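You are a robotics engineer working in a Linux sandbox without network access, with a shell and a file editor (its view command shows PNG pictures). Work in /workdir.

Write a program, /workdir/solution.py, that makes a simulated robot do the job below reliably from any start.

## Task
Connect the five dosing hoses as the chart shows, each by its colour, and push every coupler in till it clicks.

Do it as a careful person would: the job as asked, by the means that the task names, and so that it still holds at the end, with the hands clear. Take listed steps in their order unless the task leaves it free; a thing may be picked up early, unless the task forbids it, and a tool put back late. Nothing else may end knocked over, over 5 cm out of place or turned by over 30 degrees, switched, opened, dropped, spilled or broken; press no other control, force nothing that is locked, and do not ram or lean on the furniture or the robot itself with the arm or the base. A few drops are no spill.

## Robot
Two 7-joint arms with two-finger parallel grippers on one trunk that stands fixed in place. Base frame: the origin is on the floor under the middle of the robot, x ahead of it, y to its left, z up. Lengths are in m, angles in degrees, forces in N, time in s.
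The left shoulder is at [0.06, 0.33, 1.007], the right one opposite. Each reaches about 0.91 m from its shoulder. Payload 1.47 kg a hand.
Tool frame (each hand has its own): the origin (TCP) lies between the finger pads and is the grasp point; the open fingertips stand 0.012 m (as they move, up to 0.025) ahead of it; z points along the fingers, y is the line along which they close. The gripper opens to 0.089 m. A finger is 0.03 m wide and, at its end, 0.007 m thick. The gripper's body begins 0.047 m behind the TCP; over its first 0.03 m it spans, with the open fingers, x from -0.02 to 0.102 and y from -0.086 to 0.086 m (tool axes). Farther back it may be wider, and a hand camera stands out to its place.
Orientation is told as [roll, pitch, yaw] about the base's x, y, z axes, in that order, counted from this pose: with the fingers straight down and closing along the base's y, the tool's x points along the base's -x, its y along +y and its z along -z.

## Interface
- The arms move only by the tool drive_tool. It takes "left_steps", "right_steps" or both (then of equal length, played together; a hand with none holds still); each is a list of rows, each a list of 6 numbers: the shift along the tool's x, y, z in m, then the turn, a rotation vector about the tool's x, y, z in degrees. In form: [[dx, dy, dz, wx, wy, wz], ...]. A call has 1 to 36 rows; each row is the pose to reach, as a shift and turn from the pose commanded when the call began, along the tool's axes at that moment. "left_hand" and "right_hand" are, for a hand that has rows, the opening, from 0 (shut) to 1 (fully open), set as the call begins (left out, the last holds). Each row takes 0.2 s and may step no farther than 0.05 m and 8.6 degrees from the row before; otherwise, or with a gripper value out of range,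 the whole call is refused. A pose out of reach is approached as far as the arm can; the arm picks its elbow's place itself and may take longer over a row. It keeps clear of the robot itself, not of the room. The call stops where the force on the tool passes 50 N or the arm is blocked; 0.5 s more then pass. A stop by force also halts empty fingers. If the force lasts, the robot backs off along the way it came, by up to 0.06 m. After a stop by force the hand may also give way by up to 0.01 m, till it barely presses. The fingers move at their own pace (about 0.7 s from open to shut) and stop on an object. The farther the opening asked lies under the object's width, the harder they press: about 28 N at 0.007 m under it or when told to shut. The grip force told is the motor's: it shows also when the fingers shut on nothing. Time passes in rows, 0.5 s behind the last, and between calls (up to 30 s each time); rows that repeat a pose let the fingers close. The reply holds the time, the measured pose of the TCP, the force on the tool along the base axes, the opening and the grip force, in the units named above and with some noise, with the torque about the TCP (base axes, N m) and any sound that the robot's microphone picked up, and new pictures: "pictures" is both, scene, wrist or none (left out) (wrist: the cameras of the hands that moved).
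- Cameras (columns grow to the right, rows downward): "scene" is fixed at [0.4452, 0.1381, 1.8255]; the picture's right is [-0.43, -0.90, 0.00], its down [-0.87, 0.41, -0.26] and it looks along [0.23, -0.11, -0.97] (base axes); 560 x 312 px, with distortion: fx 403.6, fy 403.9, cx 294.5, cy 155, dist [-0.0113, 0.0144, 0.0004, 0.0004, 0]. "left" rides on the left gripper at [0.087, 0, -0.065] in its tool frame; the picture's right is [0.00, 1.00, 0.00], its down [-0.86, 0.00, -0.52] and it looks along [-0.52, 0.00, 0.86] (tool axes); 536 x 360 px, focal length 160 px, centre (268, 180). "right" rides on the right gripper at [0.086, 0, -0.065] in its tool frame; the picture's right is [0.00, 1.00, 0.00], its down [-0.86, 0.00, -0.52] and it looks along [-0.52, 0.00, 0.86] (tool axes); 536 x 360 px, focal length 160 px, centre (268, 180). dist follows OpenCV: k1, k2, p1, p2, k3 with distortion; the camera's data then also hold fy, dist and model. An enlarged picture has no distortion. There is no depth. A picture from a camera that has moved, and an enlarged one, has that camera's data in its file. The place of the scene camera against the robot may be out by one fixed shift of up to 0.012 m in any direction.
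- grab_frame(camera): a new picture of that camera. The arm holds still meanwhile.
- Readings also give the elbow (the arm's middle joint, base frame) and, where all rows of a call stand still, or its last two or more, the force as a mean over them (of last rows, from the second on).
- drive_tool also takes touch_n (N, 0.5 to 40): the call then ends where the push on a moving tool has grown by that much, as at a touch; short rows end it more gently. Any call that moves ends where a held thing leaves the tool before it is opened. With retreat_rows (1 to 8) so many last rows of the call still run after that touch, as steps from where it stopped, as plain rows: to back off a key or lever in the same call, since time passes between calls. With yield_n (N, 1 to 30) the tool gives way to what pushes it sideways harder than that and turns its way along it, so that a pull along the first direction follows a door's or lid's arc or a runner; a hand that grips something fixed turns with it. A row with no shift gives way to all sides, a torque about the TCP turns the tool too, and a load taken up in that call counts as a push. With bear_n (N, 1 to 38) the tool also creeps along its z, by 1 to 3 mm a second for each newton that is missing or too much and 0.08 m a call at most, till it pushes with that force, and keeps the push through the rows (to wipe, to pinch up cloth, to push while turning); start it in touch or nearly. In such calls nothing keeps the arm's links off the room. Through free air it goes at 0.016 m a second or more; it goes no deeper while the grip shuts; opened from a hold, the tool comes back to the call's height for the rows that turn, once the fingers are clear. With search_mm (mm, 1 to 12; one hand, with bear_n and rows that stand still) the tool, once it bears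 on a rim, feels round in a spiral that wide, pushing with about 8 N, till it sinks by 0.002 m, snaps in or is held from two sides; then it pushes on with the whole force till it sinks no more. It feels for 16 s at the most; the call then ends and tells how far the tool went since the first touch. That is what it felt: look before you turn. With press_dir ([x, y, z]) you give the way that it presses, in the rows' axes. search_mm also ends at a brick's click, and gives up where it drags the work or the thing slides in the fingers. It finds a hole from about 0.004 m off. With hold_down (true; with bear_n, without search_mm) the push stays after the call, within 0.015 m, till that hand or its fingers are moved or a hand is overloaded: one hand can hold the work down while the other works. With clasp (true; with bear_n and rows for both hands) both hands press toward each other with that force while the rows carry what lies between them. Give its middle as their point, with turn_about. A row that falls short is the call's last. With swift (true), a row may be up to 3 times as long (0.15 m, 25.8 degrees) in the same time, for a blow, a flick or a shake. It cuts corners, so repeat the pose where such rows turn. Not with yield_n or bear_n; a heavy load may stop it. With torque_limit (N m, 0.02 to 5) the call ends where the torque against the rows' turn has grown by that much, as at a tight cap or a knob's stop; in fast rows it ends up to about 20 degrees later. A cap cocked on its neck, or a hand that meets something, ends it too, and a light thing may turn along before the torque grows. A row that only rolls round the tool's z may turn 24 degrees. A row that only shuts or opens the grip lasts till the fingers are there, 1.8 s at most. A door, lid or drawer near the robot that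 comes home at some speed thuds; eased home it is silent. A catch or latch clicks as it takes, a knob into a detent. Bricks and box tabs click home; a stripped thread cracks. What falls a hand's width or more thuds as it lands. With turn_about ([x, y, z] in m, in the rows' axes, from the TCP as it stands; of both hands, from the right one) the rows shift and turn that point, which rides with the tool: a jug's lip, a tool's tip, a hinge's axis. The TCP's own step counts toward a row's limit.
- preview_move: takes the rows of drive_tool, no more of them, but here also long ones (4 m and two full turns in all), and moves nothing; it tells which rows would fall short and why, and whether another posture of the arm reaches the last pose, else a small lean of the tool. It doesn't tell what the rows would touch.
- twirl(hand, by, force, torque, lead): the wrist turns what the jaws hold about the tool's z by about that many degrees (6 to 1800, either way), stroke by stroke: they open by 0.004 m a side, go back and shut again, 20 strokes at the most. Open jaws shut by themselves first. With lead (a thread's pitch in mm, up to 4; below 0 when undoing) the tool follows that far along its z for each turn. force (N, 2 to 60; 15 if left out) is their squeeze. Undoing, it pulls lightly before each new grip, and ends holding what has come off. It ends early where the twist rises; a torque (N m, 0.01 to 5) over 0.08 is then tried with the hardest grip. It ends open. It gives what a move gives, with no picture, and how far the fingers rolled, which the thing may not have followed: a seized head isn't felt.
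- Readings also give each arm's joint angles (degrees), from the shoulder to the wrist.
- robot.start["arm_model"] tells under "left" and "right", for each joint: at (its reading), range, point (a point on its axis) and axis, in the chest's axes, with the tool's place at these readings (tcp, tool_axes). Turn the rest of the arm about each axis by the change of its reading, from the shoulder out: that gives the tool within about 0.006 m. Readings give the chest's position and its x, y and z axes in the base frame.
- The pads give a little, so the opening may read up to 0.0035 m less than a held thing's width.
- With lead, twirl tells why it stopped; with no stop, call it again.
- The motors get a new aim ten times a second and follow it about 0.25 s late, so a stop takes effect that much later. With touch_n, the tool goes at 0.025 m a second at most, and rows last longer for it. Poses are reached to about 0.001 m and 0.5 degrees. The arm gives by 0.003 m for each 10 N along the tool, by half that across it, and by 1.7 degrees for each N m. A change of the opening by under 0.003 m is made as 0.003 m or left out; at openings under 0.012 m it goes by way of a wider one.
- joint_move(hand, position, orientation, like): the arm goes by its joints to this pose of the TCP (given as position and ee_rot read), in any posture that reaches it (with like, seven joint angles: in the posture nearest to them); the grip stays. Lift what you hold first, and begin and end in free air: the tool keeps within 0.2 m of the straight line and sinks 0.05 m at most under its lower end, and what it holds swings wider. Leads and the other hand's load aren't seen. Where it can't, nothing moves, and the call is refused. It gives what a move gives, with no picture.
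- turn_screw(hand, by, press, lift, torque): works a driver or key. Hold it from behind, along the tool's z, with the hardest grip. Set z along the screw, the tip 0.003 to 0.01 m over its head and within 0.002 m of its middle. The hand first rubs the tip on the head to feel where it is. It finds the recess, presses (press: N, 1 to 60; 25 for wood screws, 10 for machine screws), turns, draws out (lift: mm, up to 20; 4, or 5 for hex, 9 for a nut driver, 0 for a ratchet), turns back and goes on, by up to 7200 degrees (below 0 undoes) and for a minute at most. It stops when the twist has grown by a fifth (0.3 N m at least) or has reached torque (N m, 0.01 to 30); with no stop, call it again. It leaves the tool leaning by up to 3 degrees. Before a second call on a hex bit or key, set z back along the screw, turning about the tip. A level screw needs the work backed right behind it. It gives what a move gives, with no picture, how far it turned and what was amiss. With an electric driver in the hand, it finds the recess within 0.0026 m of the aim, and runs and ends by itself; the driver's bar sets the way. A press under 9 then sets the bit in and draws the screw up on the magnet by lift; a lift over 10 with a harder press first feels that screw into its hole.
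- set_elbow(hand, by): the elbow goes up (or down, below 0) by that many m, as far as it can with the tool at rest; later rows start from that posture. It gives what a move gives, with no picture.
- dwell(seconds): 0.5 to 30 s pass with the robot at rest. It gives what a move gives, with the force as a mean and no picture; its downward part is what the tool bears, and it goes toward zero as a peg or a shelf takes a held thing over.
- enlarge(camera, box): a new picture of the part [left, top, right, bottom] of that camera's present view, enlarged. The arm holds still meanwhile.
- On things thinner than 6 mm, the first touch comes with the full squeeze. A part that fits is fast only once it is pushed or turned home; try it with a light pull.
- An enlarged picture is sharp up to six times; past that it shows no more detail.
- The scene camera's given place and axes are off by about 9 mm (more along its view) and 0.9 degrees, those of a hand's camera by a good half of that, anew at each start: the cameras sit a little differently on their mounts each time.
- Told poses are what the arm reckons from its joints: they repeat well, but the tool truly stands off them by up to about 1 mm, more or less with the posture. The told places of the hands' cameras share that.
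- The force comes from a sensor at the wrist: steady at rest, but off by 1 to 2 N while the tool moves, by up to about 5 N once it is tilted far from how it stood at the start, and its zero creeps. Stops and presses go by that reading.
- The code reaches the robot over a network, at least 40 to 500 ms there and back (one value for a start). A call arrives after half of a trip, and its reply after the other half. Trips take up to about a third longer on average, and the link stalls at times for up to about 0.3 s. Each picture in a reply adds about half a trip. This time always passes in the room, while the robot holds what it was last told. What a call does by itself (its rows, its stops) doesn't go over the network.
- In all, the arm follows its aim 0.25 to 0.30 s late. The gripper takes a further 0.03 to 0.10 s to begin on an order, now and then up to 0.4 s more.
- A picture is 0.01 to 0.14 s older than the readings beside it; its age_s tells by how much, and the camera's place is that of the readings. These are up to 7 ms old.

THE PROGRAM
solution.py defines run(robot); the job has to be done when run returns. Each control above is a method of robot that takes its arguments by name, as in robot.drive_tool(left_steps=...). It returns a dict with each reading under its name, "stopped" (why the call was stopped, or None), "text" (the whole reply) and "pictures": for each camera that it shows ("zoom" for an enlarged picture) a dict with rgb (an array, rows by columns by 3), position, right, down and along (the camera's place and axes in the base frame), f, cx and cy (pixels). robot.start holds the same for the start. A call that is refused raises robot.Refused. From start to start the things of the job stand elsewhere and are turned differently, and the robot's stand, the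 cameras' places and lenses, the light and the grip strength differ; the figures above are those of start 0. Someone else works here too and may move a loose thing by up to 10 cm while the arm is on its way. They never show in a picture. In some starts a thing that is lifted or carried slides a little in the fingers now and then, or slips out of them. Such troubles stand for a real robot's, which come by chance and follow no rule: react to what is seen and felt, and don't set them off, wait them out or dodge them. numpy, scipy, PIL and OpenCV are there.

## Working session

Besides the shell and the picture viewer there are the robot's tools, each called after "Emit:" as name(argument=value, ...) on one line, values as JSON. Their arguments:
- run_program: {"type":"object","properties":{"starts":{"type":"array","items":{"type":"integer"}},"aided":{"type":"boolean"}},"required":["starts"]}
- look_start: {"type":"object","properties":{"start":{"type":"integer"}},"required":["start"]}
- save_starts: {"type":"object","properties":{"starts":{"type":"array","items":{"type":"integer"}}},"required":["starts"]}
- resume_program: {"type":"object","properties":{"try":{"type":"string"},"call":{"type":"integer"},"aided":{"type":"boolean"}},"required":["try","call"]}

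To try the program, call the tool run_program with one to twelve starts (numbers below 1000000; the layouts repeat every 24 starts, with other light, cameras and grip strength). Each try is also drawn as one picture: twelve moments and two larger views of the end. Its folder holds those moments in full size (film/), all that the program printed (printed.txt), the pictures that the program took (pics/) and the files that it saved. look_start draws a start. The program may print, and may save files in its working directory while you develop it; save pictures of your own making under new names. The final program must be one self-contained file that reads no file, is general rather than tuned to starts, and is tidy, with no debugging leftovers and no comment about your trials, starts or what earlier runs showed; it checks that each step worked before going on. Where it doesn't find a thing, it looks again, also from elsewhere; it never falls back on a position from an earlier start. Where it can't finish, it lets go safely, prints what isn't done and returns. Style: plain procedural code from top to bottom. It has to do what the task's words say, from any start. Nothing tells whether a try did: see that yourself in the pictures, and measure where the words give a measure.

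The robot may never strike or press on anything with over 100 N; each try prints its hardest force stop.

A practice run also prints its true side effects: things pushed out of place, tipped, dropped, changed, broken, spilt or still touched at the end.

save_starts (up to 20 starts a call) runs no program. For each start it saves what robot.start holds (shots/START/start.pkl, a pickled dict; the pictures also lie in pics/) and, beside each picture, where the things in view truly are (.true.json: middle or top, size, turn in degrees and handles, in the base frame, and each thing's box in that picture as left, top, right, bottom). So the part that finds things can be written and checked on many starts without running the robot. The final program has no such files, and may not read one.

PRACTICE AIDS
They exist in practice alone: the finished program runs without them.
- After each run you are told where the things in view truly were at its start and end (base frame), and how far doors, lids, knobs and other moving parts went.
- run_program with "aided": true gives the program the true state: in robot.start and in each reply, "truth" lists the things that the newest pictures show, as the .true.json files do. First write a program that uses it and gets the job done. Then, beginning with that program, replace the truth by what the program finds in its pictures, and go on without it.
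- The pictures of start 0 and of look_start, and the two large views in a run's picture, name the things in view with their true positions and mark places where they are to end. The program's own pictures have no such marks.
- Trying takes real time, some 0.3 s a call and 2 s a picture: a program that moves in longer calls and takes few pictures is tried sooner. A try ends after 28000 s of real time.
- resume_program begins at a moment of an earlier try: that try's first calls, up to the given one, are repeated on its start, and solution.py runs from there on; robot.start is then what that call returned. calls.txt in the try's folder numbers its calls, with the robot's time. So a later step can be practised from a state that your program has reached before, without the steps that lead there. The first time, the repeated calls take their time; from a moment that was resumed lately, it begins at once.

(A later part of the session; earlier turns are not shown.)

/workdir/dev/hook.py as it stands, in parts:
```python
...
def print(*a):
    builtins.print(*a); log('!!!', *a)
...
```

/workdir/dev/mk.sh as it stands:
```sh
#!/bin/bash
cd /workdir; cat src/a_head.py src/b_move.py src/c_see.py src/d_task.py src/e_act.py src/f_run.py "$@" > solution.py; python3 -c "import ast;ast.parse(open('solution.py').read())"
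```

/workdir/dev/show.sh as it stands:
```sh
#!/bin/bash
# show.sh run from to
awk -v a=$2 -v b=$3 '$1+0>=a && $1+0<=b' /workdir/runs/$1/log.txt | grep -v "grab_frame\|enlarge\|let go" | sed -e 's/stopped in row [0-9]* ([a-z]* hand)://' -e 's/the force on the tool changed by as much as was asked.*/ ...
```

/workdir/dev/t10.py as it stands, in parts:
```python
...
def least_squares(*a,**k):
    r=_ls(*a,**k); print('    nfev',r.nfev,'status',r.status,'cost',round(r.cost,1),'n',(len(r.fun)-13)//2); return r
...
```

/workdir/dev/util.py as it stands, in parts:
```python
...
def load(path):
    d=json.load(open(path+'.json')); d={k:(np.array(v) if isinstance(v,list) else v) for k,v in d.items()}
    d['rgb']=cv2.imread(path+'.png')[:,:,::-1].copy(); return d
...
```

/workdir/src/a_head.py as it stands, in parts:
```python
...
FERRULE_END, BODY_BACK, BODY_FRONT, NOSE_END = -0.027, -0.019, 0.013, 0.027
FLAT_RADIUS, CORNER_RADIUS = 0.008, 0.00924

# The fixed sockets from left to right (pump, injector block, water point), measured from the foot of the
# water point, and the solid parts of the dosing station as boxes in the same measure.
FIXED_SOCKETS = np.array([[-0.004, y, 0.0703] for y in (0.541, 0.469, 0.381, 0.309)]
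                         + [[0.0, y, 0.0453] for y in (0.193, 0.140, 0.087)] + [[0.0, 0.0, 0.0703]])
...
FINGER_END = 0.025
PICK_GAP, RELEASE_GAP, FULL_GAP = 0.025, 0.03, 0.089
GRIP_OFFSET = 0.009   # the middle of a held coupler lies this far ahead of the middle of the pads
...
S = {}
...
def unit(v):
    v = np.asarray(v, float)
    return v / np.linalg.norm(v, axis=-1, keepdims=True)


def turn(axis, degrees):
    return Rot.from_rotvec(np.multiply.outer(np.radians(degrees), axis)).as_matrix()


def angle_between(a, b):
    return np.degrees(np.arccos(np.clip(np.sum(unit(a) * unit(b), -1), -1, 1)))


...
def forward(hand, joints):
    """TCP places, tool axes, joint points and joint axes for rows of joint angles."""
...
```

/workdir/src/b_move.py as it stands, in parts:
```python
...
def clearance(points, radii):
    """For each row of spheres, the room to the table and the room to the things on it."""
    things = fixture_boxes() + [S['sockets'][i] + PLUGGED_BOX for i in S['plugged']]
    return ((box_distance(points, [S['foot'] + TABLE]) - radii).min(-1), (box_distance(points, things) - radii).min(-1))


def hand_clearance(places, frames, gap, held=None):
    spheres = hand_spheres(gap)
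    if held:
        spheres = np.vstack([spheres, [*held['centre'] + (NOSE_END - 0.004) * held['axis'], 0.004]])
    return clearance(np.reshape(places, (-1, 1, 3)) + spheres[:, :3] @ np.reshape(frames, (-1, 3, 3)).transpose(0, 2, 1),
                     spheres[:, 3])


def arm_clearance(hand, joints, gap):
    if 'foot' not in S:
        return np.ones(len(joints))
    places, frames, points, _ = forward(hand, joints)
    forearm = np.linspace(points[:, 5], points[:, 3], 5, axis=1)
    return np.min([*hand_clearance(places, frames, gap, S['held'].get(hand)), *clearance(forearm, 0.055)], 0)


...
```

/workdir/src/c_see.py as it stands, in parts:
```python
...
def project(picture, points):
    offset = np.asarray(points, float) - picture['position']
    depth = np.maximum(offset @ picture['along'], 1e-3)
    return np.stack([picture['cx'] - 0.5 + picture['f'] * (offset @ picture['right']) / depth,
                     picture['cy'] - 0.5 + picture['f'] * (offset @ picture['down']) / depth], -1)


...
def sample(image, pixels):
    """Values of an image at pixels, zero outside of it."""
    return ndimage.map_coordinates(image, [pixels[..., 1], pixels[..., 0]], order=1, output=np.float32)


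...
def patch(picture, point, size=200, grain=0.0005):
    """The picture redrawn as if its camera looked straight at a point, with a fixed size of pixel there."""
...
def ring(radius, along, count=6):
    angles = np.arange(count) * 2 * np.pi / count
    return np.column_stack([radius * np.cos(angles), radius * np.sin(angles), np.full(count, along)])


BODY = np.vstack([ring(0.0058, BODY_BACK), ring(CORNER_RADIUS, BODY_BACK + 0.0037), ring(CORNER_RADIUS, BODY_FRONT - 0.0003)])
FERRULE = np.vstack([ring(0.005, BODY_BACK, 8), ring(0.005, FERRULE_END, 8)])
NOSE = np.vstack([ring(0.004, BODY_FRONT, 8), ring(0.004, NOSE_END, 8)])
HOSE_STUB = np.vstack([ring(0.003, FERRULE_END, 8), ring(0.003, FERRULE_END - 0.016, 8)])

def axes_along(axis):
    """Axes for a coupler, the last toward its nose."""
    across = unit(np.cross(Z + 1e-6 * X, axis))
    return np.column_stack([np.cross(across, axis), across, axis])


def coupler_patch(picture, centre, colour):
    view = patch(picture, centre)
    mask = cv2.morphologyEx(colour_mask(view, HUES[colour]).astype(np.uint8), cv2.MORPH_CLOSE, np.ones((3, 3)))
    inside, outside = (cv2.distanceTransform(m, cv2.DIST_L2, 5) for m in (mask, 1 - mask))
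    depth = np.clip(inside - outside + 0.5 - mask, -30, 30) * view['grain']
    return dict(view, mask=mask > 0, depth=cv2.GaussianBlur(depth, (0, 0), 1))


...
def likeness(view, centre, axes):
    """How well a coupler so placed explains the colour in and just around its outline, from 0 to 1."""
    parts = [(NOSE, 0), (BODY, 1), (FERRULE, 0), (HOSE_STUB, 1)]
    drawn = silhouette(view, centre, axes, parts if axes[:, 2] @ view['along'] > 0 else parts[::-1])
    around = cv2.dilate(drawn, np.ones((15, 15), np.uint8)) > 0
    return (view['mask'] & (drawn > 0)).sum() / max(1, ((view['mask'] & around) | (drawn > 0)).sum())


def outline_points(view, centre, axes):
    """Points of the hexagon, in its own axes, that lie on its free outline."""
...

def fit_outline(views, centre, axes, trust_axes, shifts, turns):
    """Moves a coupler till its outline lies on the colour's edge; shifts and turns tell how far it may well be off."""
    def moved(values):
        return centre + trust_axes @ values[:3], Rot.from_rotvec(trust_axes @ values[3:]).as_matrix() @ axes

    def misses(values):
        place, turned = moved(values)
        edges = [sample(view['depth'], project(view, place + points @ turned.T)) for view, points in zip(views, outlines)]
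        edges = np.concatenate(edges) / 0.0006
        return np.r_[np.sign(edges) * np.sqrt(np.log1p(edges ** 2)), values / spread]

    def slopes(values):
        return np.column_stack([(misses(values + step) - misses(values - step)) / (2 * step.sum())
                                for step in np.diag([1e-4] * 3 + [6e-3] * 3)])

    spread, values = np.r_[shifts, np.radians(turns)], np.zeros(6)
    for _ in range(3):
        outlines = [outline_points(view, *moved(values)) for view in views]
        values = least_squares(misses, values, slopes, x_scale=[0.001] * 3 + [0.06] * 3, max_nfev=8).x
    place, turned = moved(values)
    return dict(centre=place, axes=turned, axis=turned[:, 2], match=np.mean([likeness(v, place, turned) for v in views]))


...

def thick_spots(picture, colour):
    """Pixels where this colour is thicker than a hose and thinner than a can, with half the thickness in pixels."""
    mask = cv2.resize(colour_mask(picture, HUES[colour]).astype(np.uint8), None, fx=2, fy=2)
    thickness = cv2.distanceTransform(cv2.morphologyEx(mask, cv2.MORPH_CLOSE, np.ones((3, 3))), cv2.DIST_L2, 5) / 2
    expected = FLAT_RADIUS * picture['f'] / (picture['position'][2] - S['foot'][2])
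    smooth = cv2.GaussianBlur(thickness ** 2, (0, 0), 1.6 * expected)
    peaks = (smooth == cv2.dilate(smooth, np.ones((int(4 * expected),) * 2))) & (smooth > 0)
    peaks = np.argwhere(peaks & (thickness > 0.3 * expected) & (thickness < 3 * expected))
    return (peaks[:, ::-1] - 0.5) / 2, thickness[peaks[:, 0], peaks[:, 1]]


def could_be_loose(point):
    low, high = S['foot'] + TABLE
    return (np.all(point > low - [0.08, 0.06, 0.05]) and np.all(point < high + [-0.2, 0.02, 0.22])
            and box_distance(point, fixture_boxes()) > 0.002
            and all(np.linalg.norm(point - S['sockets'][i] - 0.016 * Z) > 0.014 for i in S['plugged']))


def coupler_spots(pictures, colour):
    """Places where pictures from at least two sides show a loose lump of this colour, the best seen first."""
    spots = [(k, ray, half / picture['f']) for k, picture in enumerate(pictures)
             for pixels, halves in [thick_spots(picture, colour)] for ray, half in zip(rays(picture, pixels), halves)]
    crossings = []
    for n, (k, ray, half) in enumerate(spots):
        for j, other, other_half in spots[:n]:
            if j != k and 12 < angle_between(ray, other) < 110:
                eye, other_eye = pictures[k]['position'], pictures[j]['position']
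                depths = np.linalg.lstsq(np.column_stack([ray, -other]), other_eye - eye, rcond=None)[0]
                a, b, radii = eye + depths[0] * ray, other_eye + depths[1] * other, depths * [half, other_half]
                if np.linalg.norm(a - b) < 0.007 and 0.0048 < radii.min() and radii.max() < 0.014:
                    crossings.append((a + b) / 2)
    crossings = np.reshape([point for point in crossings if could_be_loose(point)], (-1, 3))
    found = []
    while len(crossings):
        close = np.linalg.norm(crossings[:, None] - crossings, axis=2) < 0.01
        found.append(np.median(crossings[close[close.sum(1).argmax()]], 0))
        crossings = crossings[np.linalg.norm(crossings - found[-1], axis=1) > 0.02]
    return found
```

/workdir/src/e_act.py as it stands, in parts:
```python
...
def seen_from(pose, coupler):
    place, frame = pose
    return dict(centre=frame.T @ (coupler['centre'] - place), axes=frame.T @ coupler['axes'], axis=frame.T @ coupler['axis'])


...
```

View /workdir/v/a.png

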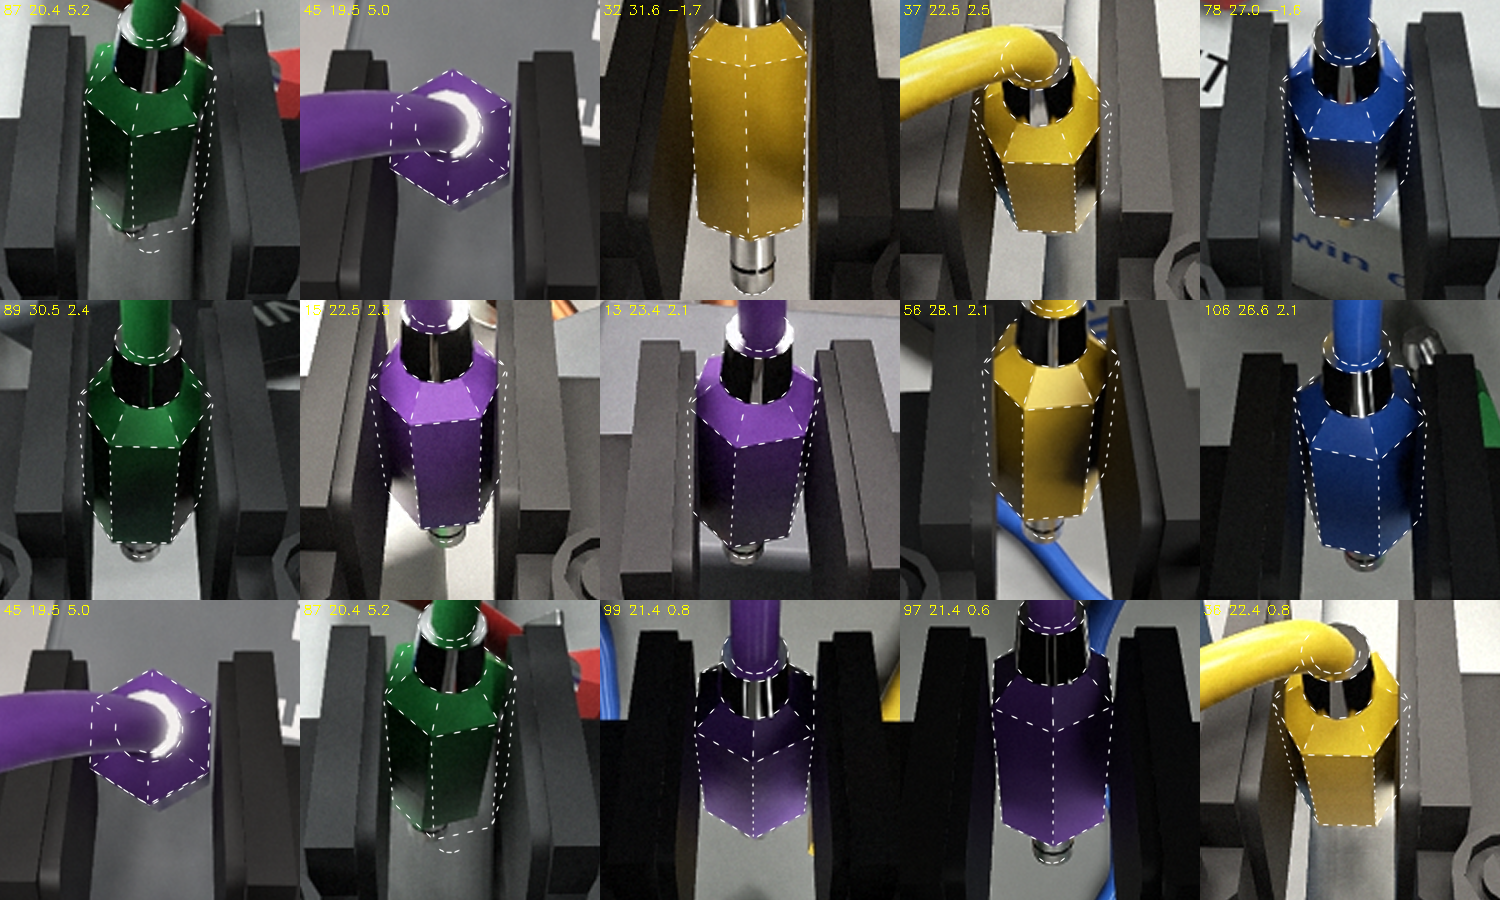

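```bash
cd /workdir && dev/show.sh 013_start11 515 540; echo; dev/show.sh 013_start12 476 522; echo;  dev/show.sh 013_start12 160 191
```

```text
 516.6 socket 0 [0.7521 0.4052 0.8968] was [0.7527 0.405 0.8968]
 516.6 held TRUE [-0.0086 0.0001 0.027 ] lean 8.5 was [-0.0083 0.0002 0.0218] 10.0 short 0.0070
 516.6 #323 drive l [0.7207, 0.4025, 0.9462] [-27 41 25 122 0 -62 -16] F [-0.9, 0.1, -1.3] gap 0.0163 
 519.2 #324 drive l {'touch_n': 2.5} [0.7284, 0.4026, 0.9353] [-26 44 24 120 -1 -62 -16] F [-0.9, 0.2, -0.6] gap 0.0163 TOUCH
 522.5 #325 drive l {'bear_n': 26, 'search_mm': 4} [0.7218, 0.4001, 0.9118] [-24 53 22 116 -4 -74 -17] F [-2.9, -0.2, 0.9] gap 0.0 SANK ['the left tool went since the first touch: [-0.0063, 
 529.3 #326 drive l {'touch_n': 4} [0.7219, 0.3995, 0.9175] [-24 52 22 117 -3 -74 -17] F [-3.4, 0.9, -1.8] gap 0.0 
 531.9 #327 drive l {'touch_n': 8} [0.7223, 0.3991, 0.9456] [-24 47 23 119 -2 -71 -16] F [-0.8, -0.1, -1.0] gap 0.0 
 533.9 #328 drive l {'left_hand': 0.0} [0.7223, 0.3992, 0.9455] [-24 47 23 119 -2 -71 -16] F [-1.0, 0.4, -1.1] gap 0.0 
 535.1 #329 drive l {'left_hand': 0.34} [0.7223, 0.3992, 0.9455] [-24 47 23 119 -2 -71 -16] F [-0.9, 0.1, -1.3] gap 0.03 
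 536.8 #330 drive l [0.6822, 0.3955, 0.9517] [-26 42 23 128 -2 -76 -15] F [-1.0, 0.1, -1.1] gap 0.03 
 538.5 !!! yellow hose: the yellow coupler is not between the fingers
 538.5 === END yellow {5: 'purple', 7: 'purple', 3: 'red', 6: 'red'} [[0.722, 0.399, 0.749], [0.639, -0.0, 0.751]]
 538.5 #331 joint l [0.5749, 0.1637, 0.902] [ 6 12 12 149 0 -33 -8] dq 0 F [-0.2, 0.3, -0.7] gap 0.03 

 477.7 refit free moved [ 1.1 -0.4 -0.6] turned 0.8 match 0.88 err [ 1.6 -1.9 0.5] tilt 89/90 ang 2
 477.7 #321 drive l [0.6404, 0.51, 0.7892] [-13 38 -2 95 -12 46 -92] F [0.0, 0.2, -0.3] gap 0.0248 
 479.2 #322 drive l {'touch_n': 3} [0.642, 0.5139, 0.7679] [-13 40 -2 95 -12 43 -92] F [-0.3, 0.4, -0.2] gap 0.0248 
 481.5 #323 drive l {'left_hand': 0.0} [0.6432, 0.5147, 0.7718] [-13 40 -2 95 -12 44 -92] F [-1.0, -0.1, 4.7] gap 0.0172 
 482.9 #324 drive l {'touch_n': 8} [0.6431, 0.5142, 0.7984] [-14 37 -2 95 -12 47 -93] F [0.0, 0.2, -0.5] gap 0.0172 
 485.0 held TRUE [-0.0097 0.0004 0.0254] lean 9.7 was [-0.0073 0. 0.0249] 10.0 short 0.0078
 485.0 #326 joint l [0.6414, 0.4457, 0.9634] [-16 10 2 114 17 35 -87] dq 3 F [-0.2, 0.4, 1.6] gap 0.0 stopped (left hand): the held thing left the tool; the commanded pose is now the measure
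 487.1 #327 drive l {'left_hand': 0.0} [0.64, 0.4455, 0.96] [-16 10 2 114 17 35 -87] F [-0.3, 0.0, 0.2] gap 0.0 
 488.2 #328 drive l {'left_hand': 0.34} [0.64, 0.4455, 0.9599] [-16 10 2 114 17 35 -87] F [-0.3, 0.1, 0.1] gap 0.03 
 489.7 #329 drive l [0.6238, 0.4491, 1.0013] [-16 5 2 114 16 41 -86] F [-0.2, 0.5, -0.3] gap 0.03 
 491.2 !!! yellow hose: the left arm met something: stopped (left hand): the held thing left the tool; the commanded pose is now the measured one
 491.2 === END yellow {3: 'red', 6: 'red', 7: 'purple', 5: 'purple', 1: 'blue', 4: 'blue'} [[0.64, 0.446, 0.748], [0.651, 0.102, 0.754]]
 491.2 #330 joint l [0.4702, 0.3754, 0.8483] [ -9 -8 3 161 0 2 0] dq 2 F [-0.1, 0.1, -0.2] gap 0.03 
 493.9 #333 joint l [0.5302, 0.5161, 0.9083] [-17 -1 -5 136 1 22 -1] dq 5 F [0.0, 0.5, -0.2] gap 0.03 
 496.1 spots yellow 1 [[0.665, 0.24, 0.751]]
 496.1 measure yellow [0.6712 0.2177 0.7375] [ 0.04 -0.97 -0.22] match 0.40 err [ 34.2 181.7 -10.5] tilt 77/90 ang 18
 496.1 #336 joint l [0.5104, 0.3752, 0.9083] [ -8 -10 2 147 1 21 0] dq 2 F [-0.4, 0.7, -0.2] gap 0.03 
 498.3 #339 joint l [0.6206, 0.4854, 0.968] [-13 8 -2 114 1 38 -1] dq 2 F [-0.2, 0.1, -0.3] gap 0.03 
 500.4 spots yellow 2 [[0.663, 0.497, 0.749], [0.636, 0.038, 0.752]]
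 500.4 measure yellow [0.6621 0.4979 0.7477] [-0.18 0.98 -0.04] match 0.89 err [ 1.1 -1.1 -0.3] tilt 88/90 ang 3
 500.4 grip left cost 3.56 depth -0.001 lean 10 z [ 0.22 0.22 -0.95]
 500.4 grip left cost 2.27 depth 0.002 lean 0 z [ 0.25 0.05 -0.97]
 500.4 grip right cost inf depth -0.001 lean 0 z [ 0.38 0.07 -0.92]
 500.4 #342 drive l {'left_hand': 0.28} [0.6203, 0.4853, 0.9689] [-13 8 -2 114 1 38 -1] F [-0.1, 0.1, -0.5] gap 0.0248 
 505.6 #343 joint l [0.6454, 0.485, 0.8182] [-16 28 1 111 2 27 -96] dq 0 F [-0.2, 0.6, -0.1] gap 0.0248 
 508.5 refit free moved [ 0.5 -0.2 -0.2] turned 0.4 match 0.91 err [ 1.4 -1.7 -0.1] tilt 90/90 ang 2
 508.5 #345 drive l [0.6516, 0.4867, 0.7909] [-16 32 1 109 2 24 -96] F [-0.2, 0.5, -0.1] gap 0.0248 
 509.9 #346 drive l {'touch_n': 3} [0.6591, 0.4876, 0.7692] [-16 36 1 107 2 22 -96] F [-0.1, 0.3, 0.2] gap 0.0248 
 512.2 #347 drive l {'left_hand': 0.0} [0.6592, 0.4878, 0.7696] [-16 36 1 107 2 22 -96] F [0.0, 0.5, 0.5] gap 0.0172 
 513.6 #348 drive l {'touch_n': 8} [0.6589, 0.4874, 0.8003] [-16 32 1 107 2 26 -96] F [-0.3, 0.3, -0.1] gap 0.0148 
 515.6 held none [-0.0088 0. 0.0222] lean 0.1 was [-0.0088 0. 0.0222] 0.1 short 0.0068
 515.6 putting down NoneType: None
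 515.6 #350 joint l [0.6589, 0.4873, 0.7999] [-16 32 1 107 2 26 -96] dq 4 F [-0.2, 0.2, -0.1] gap 0.0 stopped (left hand): the held thing left the tool; the commanded pose is now the measure
 516.9 #351 drive l {'left_hand': 0.0} [0.6589, 0.4874, 0.7999] [-16 32 1 107 2 26 -96] F [-0.2, 0.2, -0.1] gap 0.0 
 518.0 #352 drive l {'left_hand': 0.34} [0.6589, 0.4873, 0.7999] [-16 32 1 107 2 26 -96] F [-0.2, 0.2, -0.1] gap 0.03 
 519.5 #353 drive l [0.6484, 0.4855, 0.8437] [-16 26 1 109 1 30 -96] F [-0.1, 0.5, -0.1] gap 0.03 
 521.0 !!! yellow hose: the left arm met something: stopped (left hand): the held thing left the tool; the commanded pose is now the measured one
 521.0 === END yellow {3: 'red', 6: 'red', 7: 'purple', 5: 'purple', 1: 'blue', 4: 'blue'} [[0.659, 0.487, 0.748], [0.651, 0.102, 0.754]]
 521.0 #354 joint l [0.4888, 0.4173, 0.8491] [-11 -4 -1 156 -3 2 3] dq 3 F [0.2, 0.3, -0.2] gap 0.03 

 160.6 #100 drive l {'touch_n': 8} [0.569, 0.2179, 0.7981] [ 6 23 3 118 14 38 90] F [0.2, 0.0, -0.5] gap 0.0184 
 162.7 held TRUE [-0.0081 -0.0003 0.0219] lean 10.2 was [-0.0088 0. 0.0222] 10.2 short 0.0057
 162.7 #102 joint l [0.5804, 0.0422, 0.8221] [ 35 32 -3 99 -11 48 108] dq 0 F [0.5, 0.3, -0.5] gap 0.0184 
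 164.6 #103 joint l [0.5915, -0.1352, 0.8471] [ 59 51 -13 70 -34 57 126] dq 2 F [-0.1, 0.0, -0.2] gap 0.0184 
 166.1 #104 joint l [0.6649, -0.1393, 0.8364] [ 67 63 -26 72 -83 49 134] dq 0 F [-0.1, -0.1, -0.4] gap 0.0184 
 168.1 socket 7 [ 0.7291 -0.176 0.7856] was [ 0.7298 -0.1752 0.7856]
 168.1 held TRUE [-0.0086 -0.0007 0.0224] lean 9.2 was [-0.0081 -0.0003 0.0219] 10.2 short 0.0062
 168.1 #107 drive l [0.7041, -0.181, 0.8331] [ 59 78 -22 45 -77 51 121] F [0.1, 0.0, -0.5] gap 0.0184 
 170.2 #108 drive l {'touch_n': 2.5} [0.7101, -0.1797, 0.822] [ 58 81 -22 41 -77 52 120] F [-0.4, -0.3, 0.1] gap 0.0184 TOUCH
 173.1 #109 drive l {'bear_n': 26, 'search_mm': 4} [0.7083, -0.1809, 0.8126] [ 55 92 -22 24 -74 58 114] F [-0.7, 0.0, 1.4] gap 0.0184 SANK ['the left tool went since the first touch: [-0.001
 176.4 #110 drive l {'touch_n': 8} [0.708, -0.1812, 0.8182] [ 56 91 -23 26 -74 58 115] F [-3.3, 2.9, 4.3] gap 0.0184 TOUCH
 177.8 #111 drive l {'left_hand': 0.0} [0.708, -0.1812, 0.8182] [ 56 91 -23 26 -74 58 115] F [-3.1, 2.7, 4.2] gap 0.0184 
 178.9 putting down RuntimeError: the coupler did not come up freely
 178.9 #112 joint l [0.6553, -0.1876, 0.856] [ 60 71 -17 45 -53 60 119] dq 0 F [0.0, -0.5, 0.0] gap 0.0184 
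 180.4 #113 joint l [0.6387, -0.1927, 0.8217] [ 54 72 -7 38 -38 61 125] dq 3 F [-0.2, 0.1, 0.3] gap 0.0184 
 181.8 #114 joint l [0.6035, -0.1979, 0.8232] [ 49 66 -2 42 -16 63 129] dq 1 F [0.2, -0.1, -0.2] gap 0.0184 
 183.2 #115 joint l [0.5801, -0.2037, 0.799] [ 43 67 2 42 6 64 133] dq 0 F [-0.1, 0.0, -0.5] gap 0.0184 
 184.5 #116 drive l {'touch_n': 3} [0.5799, -0.2039, 0.7683] [ 43 69 2 43 6 61 132] F [0.0, -0.1, 0.8] gap 0.0184 TOUCH
 187.8 #117 drive l {'left_hand': 0.34} [0.5799, -0.2038, 0.7682] [ 43 69 2 43 6 61 132] F [-0.2, 0.0, 0.0] gap 0.03 
 189.1 #118 drive l [0.5797, -0.1965, 0.8126] [ 43 63 2 47 6 63 132] F [-0.2, 0.1, -0.4] gap 0.03 
 190.6 put down at [ 0.5795 -0.2159 0.7486]
 190.6 !!! purple hose: the coupler did not come up freely
 190.6 === END purple {3: 'red', 6: 'red'} [[0.581, 0.55, 0.749], [0.58, -0.216, 0.749]]
 190.6 #119 joint l [0.4793, 0.1621, 0.937] [ 19 1 2 120 3 62 66] dq 0 F [0.3, -0.1, -0.3] gap 0.03 
```

```bash
cd /workdir && cp -r src dev/src_old && python3 - <<'EOF'
s=open('src/a_head.py').read()
s=s.replace("""FLAT_RADIUS, CORNER_RADIUS = 0.008, 0.00924
""","""FLAT_RADIUS, CORNER_RADIUS = 0.008, 0.00924
HEXAGON = [(BODY_BACK, 0.0055), (-0.0149, CORNER_RADIUS), (0.0115, CORNER_RADIUS), (BODY_FRONT, 0.0078)]
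ROUND_RIMS = [(FERRULE_END, 0.003), (FERRULE_END, 0.0042), (BODY_BACK, 0.0048), (BODY_FRONT, 0.0036), (0.0261, 0.0031)]
PROFILE = np.array(ROUND_RIMS[:3] + HEXAGON + ROUND_RIMS[3:4] + [(0.025, 0.0036), (NOSE_END, 0.002), (NOSE_END, 0)])
""")
s=s.replace("PICK_GAP, RELEASE_GAP, FULL_GAP = 0.025,","PICK_GAP, RELEASE_GAP, FULL_GAP = 0.023,")
open('src/a_head.py','w').write(s)

s=open('src/b_move.py').read()
s=s.replace("""    places, frames, points, _ = forward(hand, joints)
    forearm = np.linspace(points[:, 5], points[:, 3], 5, axis=1)
    return np.min([*hand_clearance(places, frames, gap, S['held'].get(hand)), *clearance(forearm, 0.055)], 0)
""","""    places, frames = forward(hand, joints)[:2]
    return np.min([*hand_clearance(places, frames, gap, S['held'].get(hand)), forearm_clearance(hand, joints)], 0)
""")
s=s.replace("""def arm_clearance(hand, joints, gap):""","""def forearm_clearance(hand, joints):
    points, axes = forward(hand, joints)[2:]
    wrist = points[:, 5:6] + axes[:, 5:6] * [[-0.03], [0.03]]
    return np.min(clearance(np.hstack([wrist, np.linspace(points[:, 5], points[:, 3], 5, axis=1)]), 0.052), 0)


def arm_clearance(hand, joints, gap):""")
open('src/b_move.py','w').write(s)

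s=open('src/c_see.py').read()
s=s.replace("""BODY = np.vstack([ring(0.0058, BODY_BACK), ring(CORNER_RADIUS, BODY_BACK + 0.0037), ring(CORNER_RADIUS, BODY_FRONT - 0.0003)])
FERRULE = np.vstack([ring(0.005, BODY_BACK, 8), ring(0.005, FERRULE_END, 8)])
NOSE = np.vstack([ring(0.004, BODY_FRONT, 8), ring(0.004, NOSE_END, 8)])
""","""BODY = np.vstack([ring(radius, along) for along, radius in HEXAGON])
FERRULE = np.vstack([ring(0.005, BODY_BACK, 8), ring(0.0045, FERRULE_END, 8)])
NOSE = np.vstack([ring(0.0038, BODY_FRONT, 8), ring(0.0038, NOSE_END, 8)])
""")
a=s.index('def fit_outline'); b=s.index('def thick_spots')
s=s[:a]+'''def placed(centre, axes, **more):
    return dict(centre=centre, axes=axes, axis=axes[:, 2], **more)


def fit_outline(views, centre, axis):
    """Moves a coupler till its outline lies on the edge of its colour."""
    def moved(values):
        return centre + values[:3], Rot.from_rotvec(values[3:]).as_matrix() @ axes_along(axis)

    def misses(values):
        place, turned = moved(values)
        edges = [sample(view['depth'], project(view, place + points @ turned.T)) for view, points in zip(views, outlines)]
        edges = np.concatenate(edges) / 0.0006
        return np.r_[np.sign(edges) * np.sqrt(np.log1p(edges ** 2)), values[:3] / 0.01, values[3:] / 0.7]

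    def slopes(values):
        return np.column_stack([(misses(values + step) - misses(values - step)) / (2 * step.sum())
                                for step in np.diag([1e-4] * 3 + [6e-3] * 3)])

    values = np.zeros(6)
    for _ in range(3):
        outlines = [outline_points(view, *moved(values)) for view in views]
        values = least_squares(misses, values, slopes, x_scale=[0.001] * 3 + [0.06] * 3, max_nfev=8).x
    return placed(*moved(values), match=np.mean([likeness(view, *moved(values)) for view in views]))


@lru_cache
def edge_marks():
    """Points on the edges of a coupler, in its own axes, and the way the edge runs at each."""
    rims = [*BODY.reshape(4, 6, 3)[1:], *(ring(radius, along, 14) for along, radius in ROUND_RIMS)]
    lines = [*zip(BODY[:12], BODY[6:18]), *(line for rim in rims for line in zip(rim, np.roll(rim, 1, 0)))]
    marks = [(point, unit(b - a)) for a, b in lines
             for point in np.linspace(a, b, 3 + 2 * int(np.linalg.norm(b - a) / 0.0028))[1::2]]
    return np.transpose(marks, (1, 0, 2))


def visible_marks(view, centre, axes):
    """The marks that the coupler itself does not hide."""
    points, ways = edge_marks()
    sights = points + np.geomspace(0.0005, 0.035, 14)[:, None, None] * unit((view['position'] - centre) @ axes - points)
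    to_flats = np.abs(sights[..., :2] @ ring(CORNER_RADIUS / FLAT_RADIUS, 0, 12)[1:6:2, :2].T).max(-1)
    on_hexagon = (sights[..., 2] > BODY_BACK) & (sights[..., 2] < BODY_FRONT)
    outward = np.where(on_hexagon, to_flats, np.linalg.norm(sights[..., :2], axis=-1))
    seen = (outward > np.interp(sights[..., 2], *PROFILE.T) - 0.00005).all(0)
    return points[seen], ways[seen]


def edge_image(view):
    """For each pixel the direction of its edge as a tensor, faint edges made as strong as sharp ones."""
    image = np.log(cv2.GaussianBlur(view['rgb'].astype(np.float32), (0, 0), 1) + 25)
    across, down = (cv2.Sobel(image, -1, *way, scale=1 / 8) for way in ((1, 0), (0, 1)))
    tensor = np.dstack([(down * down).sum(2), -2 * (across * down).sum(2), (across * across).sum(2)])
    return tensor / (cv2.dilate(tensor[..., 0] + tensor[..., 2], np.ones((5, 5))) + 0.008 ** 2)[..., None]


def edge_support(view, image, centres, axes):
    """For rows of like poses, how much of the coupler's edges lies on edges of the picture."""
    points, ways = visible_marks(view, centres.mean(0), axes.mean(0))
    points, ways = centres[:, None] + points @ axes.transpose(0, 2, 1), ways @ axes.transpose(0, 2, 1)
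    pixels = project(view, points)
    dx, dy = np.moveaxis(project(view, points + view['grain'] * ways) - pixels, 2, 0)
    tensor, length = cv2.remap(image, pixels.astype(np.float32), None, cv2.INTER_LINEAR), np.hypot(dx, dy) + 1e-6
    return ((tensor[..., 0] * dx * dx + tensor[..., 1] * dx * dy + tensor[..., 2] * dy * dy) / length - 0.15 * length).sum(1)


def fit_edges(pictures, colour, coupler, trust_axes, shifts, turns):
    """Moves a coupler till its edges lie on those in the pictures; shifts and turns tell how far it may well be off."""
    views = [patch(picture, coupler['centre'], 260, 0.0003) for picture in pictures]
    images = [edge_image(view) for view in views]
    stages = [[cv2.GaussianBlur(image, (0, 0), blur) for image in images] for blur in np.geomspace(1.5, 0.4, 8)]
    random, fits = np.random.default_rng(len(S['tried'])), []
    for roll in range(0, 60, 10):
        values = random.normal(size=(2000, 7)) * random.choice([1, 1, 2], (2000, 1))
        for stage in stages:
            centres = coupler['centre'] + values[:, :3] * shifts @ trust_axes.T
            axes = (Rot.from_rotvec(values[:, 3:6] * turns @ trust_axes.T, degrees=True).as_matrix()
                    @ coupler['axes'] @ turn(Z, roll + 3 * values[:, 6]))
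            merits = sum(edge_support(view, image, centres, axes) for view, image in zip(views, stage))
            merits = (merits - 0.1 * (values[:, :6] ** 2).sum(1)) / len(views)
            order = np.argsort(-merits)[:10]
            scatter = random.multivariate_normal(np.zeros(7), 0.3 * np.cov(values[order].T) + 0.003 * np.eye(7), 110)
            values = np.vstack([values[order], np.tile(values[order], (11, 1)) + scatter])
        fits.append(placed(centres[order[:5]].mean(0), Rot.from_matrix(axes[order[:5]]).mean().as_matrix(), edges=merits.max()))
    best = max(fits, key=lambda fit: fit['edges'])
    matches = [likeness(coupler_patch(picture, best['centre'], colour), best['centre'], best['axes']) for picture in pictures]
    return dict(best, match=np.mean(matches))


def outline_fits(pictures, colour, centre):
    """Rough poses of a coupler of this colour near a point, from pictures taken at different places, the best first."""
    views = [coupler_patch(picture, centre, colour) for picture in pictures]
    steps = np.arange(150) + 0.5
    heights = 1 - 2 * steps / len(steps)
    ways = np.column_stack([*(np.sqrt(1 - heights ** 2) * [np.cos(2.4 * steps), np.sin(2.4 * steps)]), heights])
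    scores = np.array([sum(likeness(view, centre + 0.003 * way, axes_along(way)) for view in views) for way in ways])
    first = ways[scores.argmax()]
    second = ways[np.where(angle_between(ways, first) > 50, scores, 0).argmax()]
    return sorted((fit_outline(views, centre + 0.003 * way, way) for way in (first, second)), key=lambda fit: -fit['match'])


def measure_coupler(pictures, colour, centre):
    """The pose of a coupler of this colour near a point, from enlarged pictures."""
    rough = outline_fits(pictures, colour, centre)
    fits = [fit_edges(pictures, colour, fit, np.eye(3), [0.0008] * 3, [3.5] * 3) for fit in rough
            if fit['match'] > max(0.5, rough[0]['match'] - 0.12)]
    return max(fits, key=lambda fit: fit['edges'], default=dict(rough[0], edges=0))


'''+s[b:]
s=s.replace('''def coupler_spots(pictures, colour):
    """Places where pictures from at least two sides show a loose lump of this colour, the best seen first."""''','''def coupler_spots(pictures, colour, wanted):
    """Wanted places where pictures from at least two sides show a lump of this colour, the best seen first."""''')
s=s.replace("if could_be_loose(point)], (-1, 3))","if wanted(point)], (-1, 3))")
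open('src/c_see.py','w').write(s)
EOF
cat > dev/t27.py <<'EOF'
exec(open('dev/lib.py').read()); S['tried']=[]
def unpackd(v):
    if isinstance(v,dict): return {k:(cv2.imdecode(x,1) if k=='rgb' else unpackd(x)) for k,x in v.items()}
    if isinstance(v,list): return [unpackd(x) for x in v]
    return v
lean=lambda a: np.degrees(np.arctan2(a[2],-a[0]))
if sys.argv[1]=='held':
  H=pickle.load(open('dev/held.pkl','rb'))
  for sd,sa in ((0.001,2),(0.003,7)):
    rng=np.random.default_rng(1); out=[]; t0=time.time()
    for k,d in enumerate(H):
        p,R=d['pose']; t=d['true']
        if k==88: continue
        c=t['centre']*[1,0,1]+rng.normal(size=3)*[sd,0,sd]; A=turn(Y,rng.normal()*sa)@t['axes']
        f=fit_edges([d['picture']],d['colour'],placed(p+R@c,R@A),R,[0.002,0.0008,0.002],[1.2,4,2])
        h=seen_from((p,R),f); tip=h['centre']+NOSE_END*h['axis']-t['centre']-NOSE_END*t['axis']
        out.append(np.r_[(h['centre']-t['centre'])*1e3,lean(h['axis'])-lean(t['axis']),np.degrees(h['axis'][1]),tip*1e3,f['edges'],f['match']])
    E=np.array(out); bad=abs(E[:,3]-0.3)>2.5
    print('bad',bad.sum(),E[bad][:,[3,8,9]].round(1).tolist(),'\nmed',np.median(E,0).round(2),'mad',(1.48*np.median(abs(E-np.median(E,0)),0)).round(2),'low good',np.sort(E[~bad,8])[:6].round(1),np.sort(E[~bad,9])[:6].round(2),(time.time()-t0)/len(H),flush=True)
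else:
    L=unpackd(pickle.load(open('dev/free.pkl','rb'))); out=[]; t0=time.time()
    for k,d in enumerate(L):
        t=d['true']; c=measure_coupler(d['close'],d['colour'],t['centre']-0.003*t['axis'])
        out.append(np.r_[(c['centre']-t['centre'])*1e3,angle_between(c['axis'],-Z)-t['tilt'],angle_between(c['axis'],t['axis']),c['edges'],c['match']])
    E=np.array(out); bad=E[:,4]>4; print('free',E[bad].round(2),np.median(E[~bad],0).round(2),E[~bad].std(0).round(2),np.sort(E[~bad,5])[:5],np.sort(E[~bad,6])[:5],(time.time()-t0)/len(L))
EOF
(python3 dev/t27.py held & python3 dev/t27.py free; wait)
```

```text
bad 1 [[5.0, 19.7, 0.7]] 
med [-0.17 -0.06  0.52  0.33  0.03 -0.16 -0.1   0.66 27.87  0.74] mad [1.06 0.83 0.77 0.55 0.55 1.1  0.89 0.68 3.18 0.06] low good [20.2 22.1 22.3 22.4 22.5 22.6] [0.46 0.52 0.53 0.53 0.53 0.57] 0.23838393227392887
bad 11 [[-4.7, 19.0, 0.7], [2.8, 22.3, 0.5], [12.5, 15.1, 0.7], [-4.8, 26.1, 0.6], [-4.6, 18.2, 0.3], [-4.9, 21.1, 0.8], [-7.4, 19.7, 0.4], [-6.5, 17.3, 0.5], [17.8, 17.8, 0.5], [11.8, 24.6, 0.6], [5.5, 23.6, 0.7]] 
med [ 0.19 -0.19  0.29  0.45 -0.03  0.23 -0.09  0.49 26.98  0.73] mad [1.3  0.86 0.86 0.81 0.66 1.26 1.   0.73 4.07 0.07] low good [13.  14.8 21.  21.1 21.2 21.2] [0.26 0.51 0.52 0.53 0.57 0.57] 0.22798821305026526
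free [[ 1.68  0.11 -2.01 -7.31  7.98 14.48  0.57]] [ 0.31 -0.02  0.4   0.44  1.3  32.45  0.89] [0.69 0.77 0.66 0.72 0.72 3.37 0.03] [21.9597 24.8917 27.2586 27.3649 27.4171] [0.797  0.8213 0.8219 0.8219 0.8231] 0.8784891448608817
```

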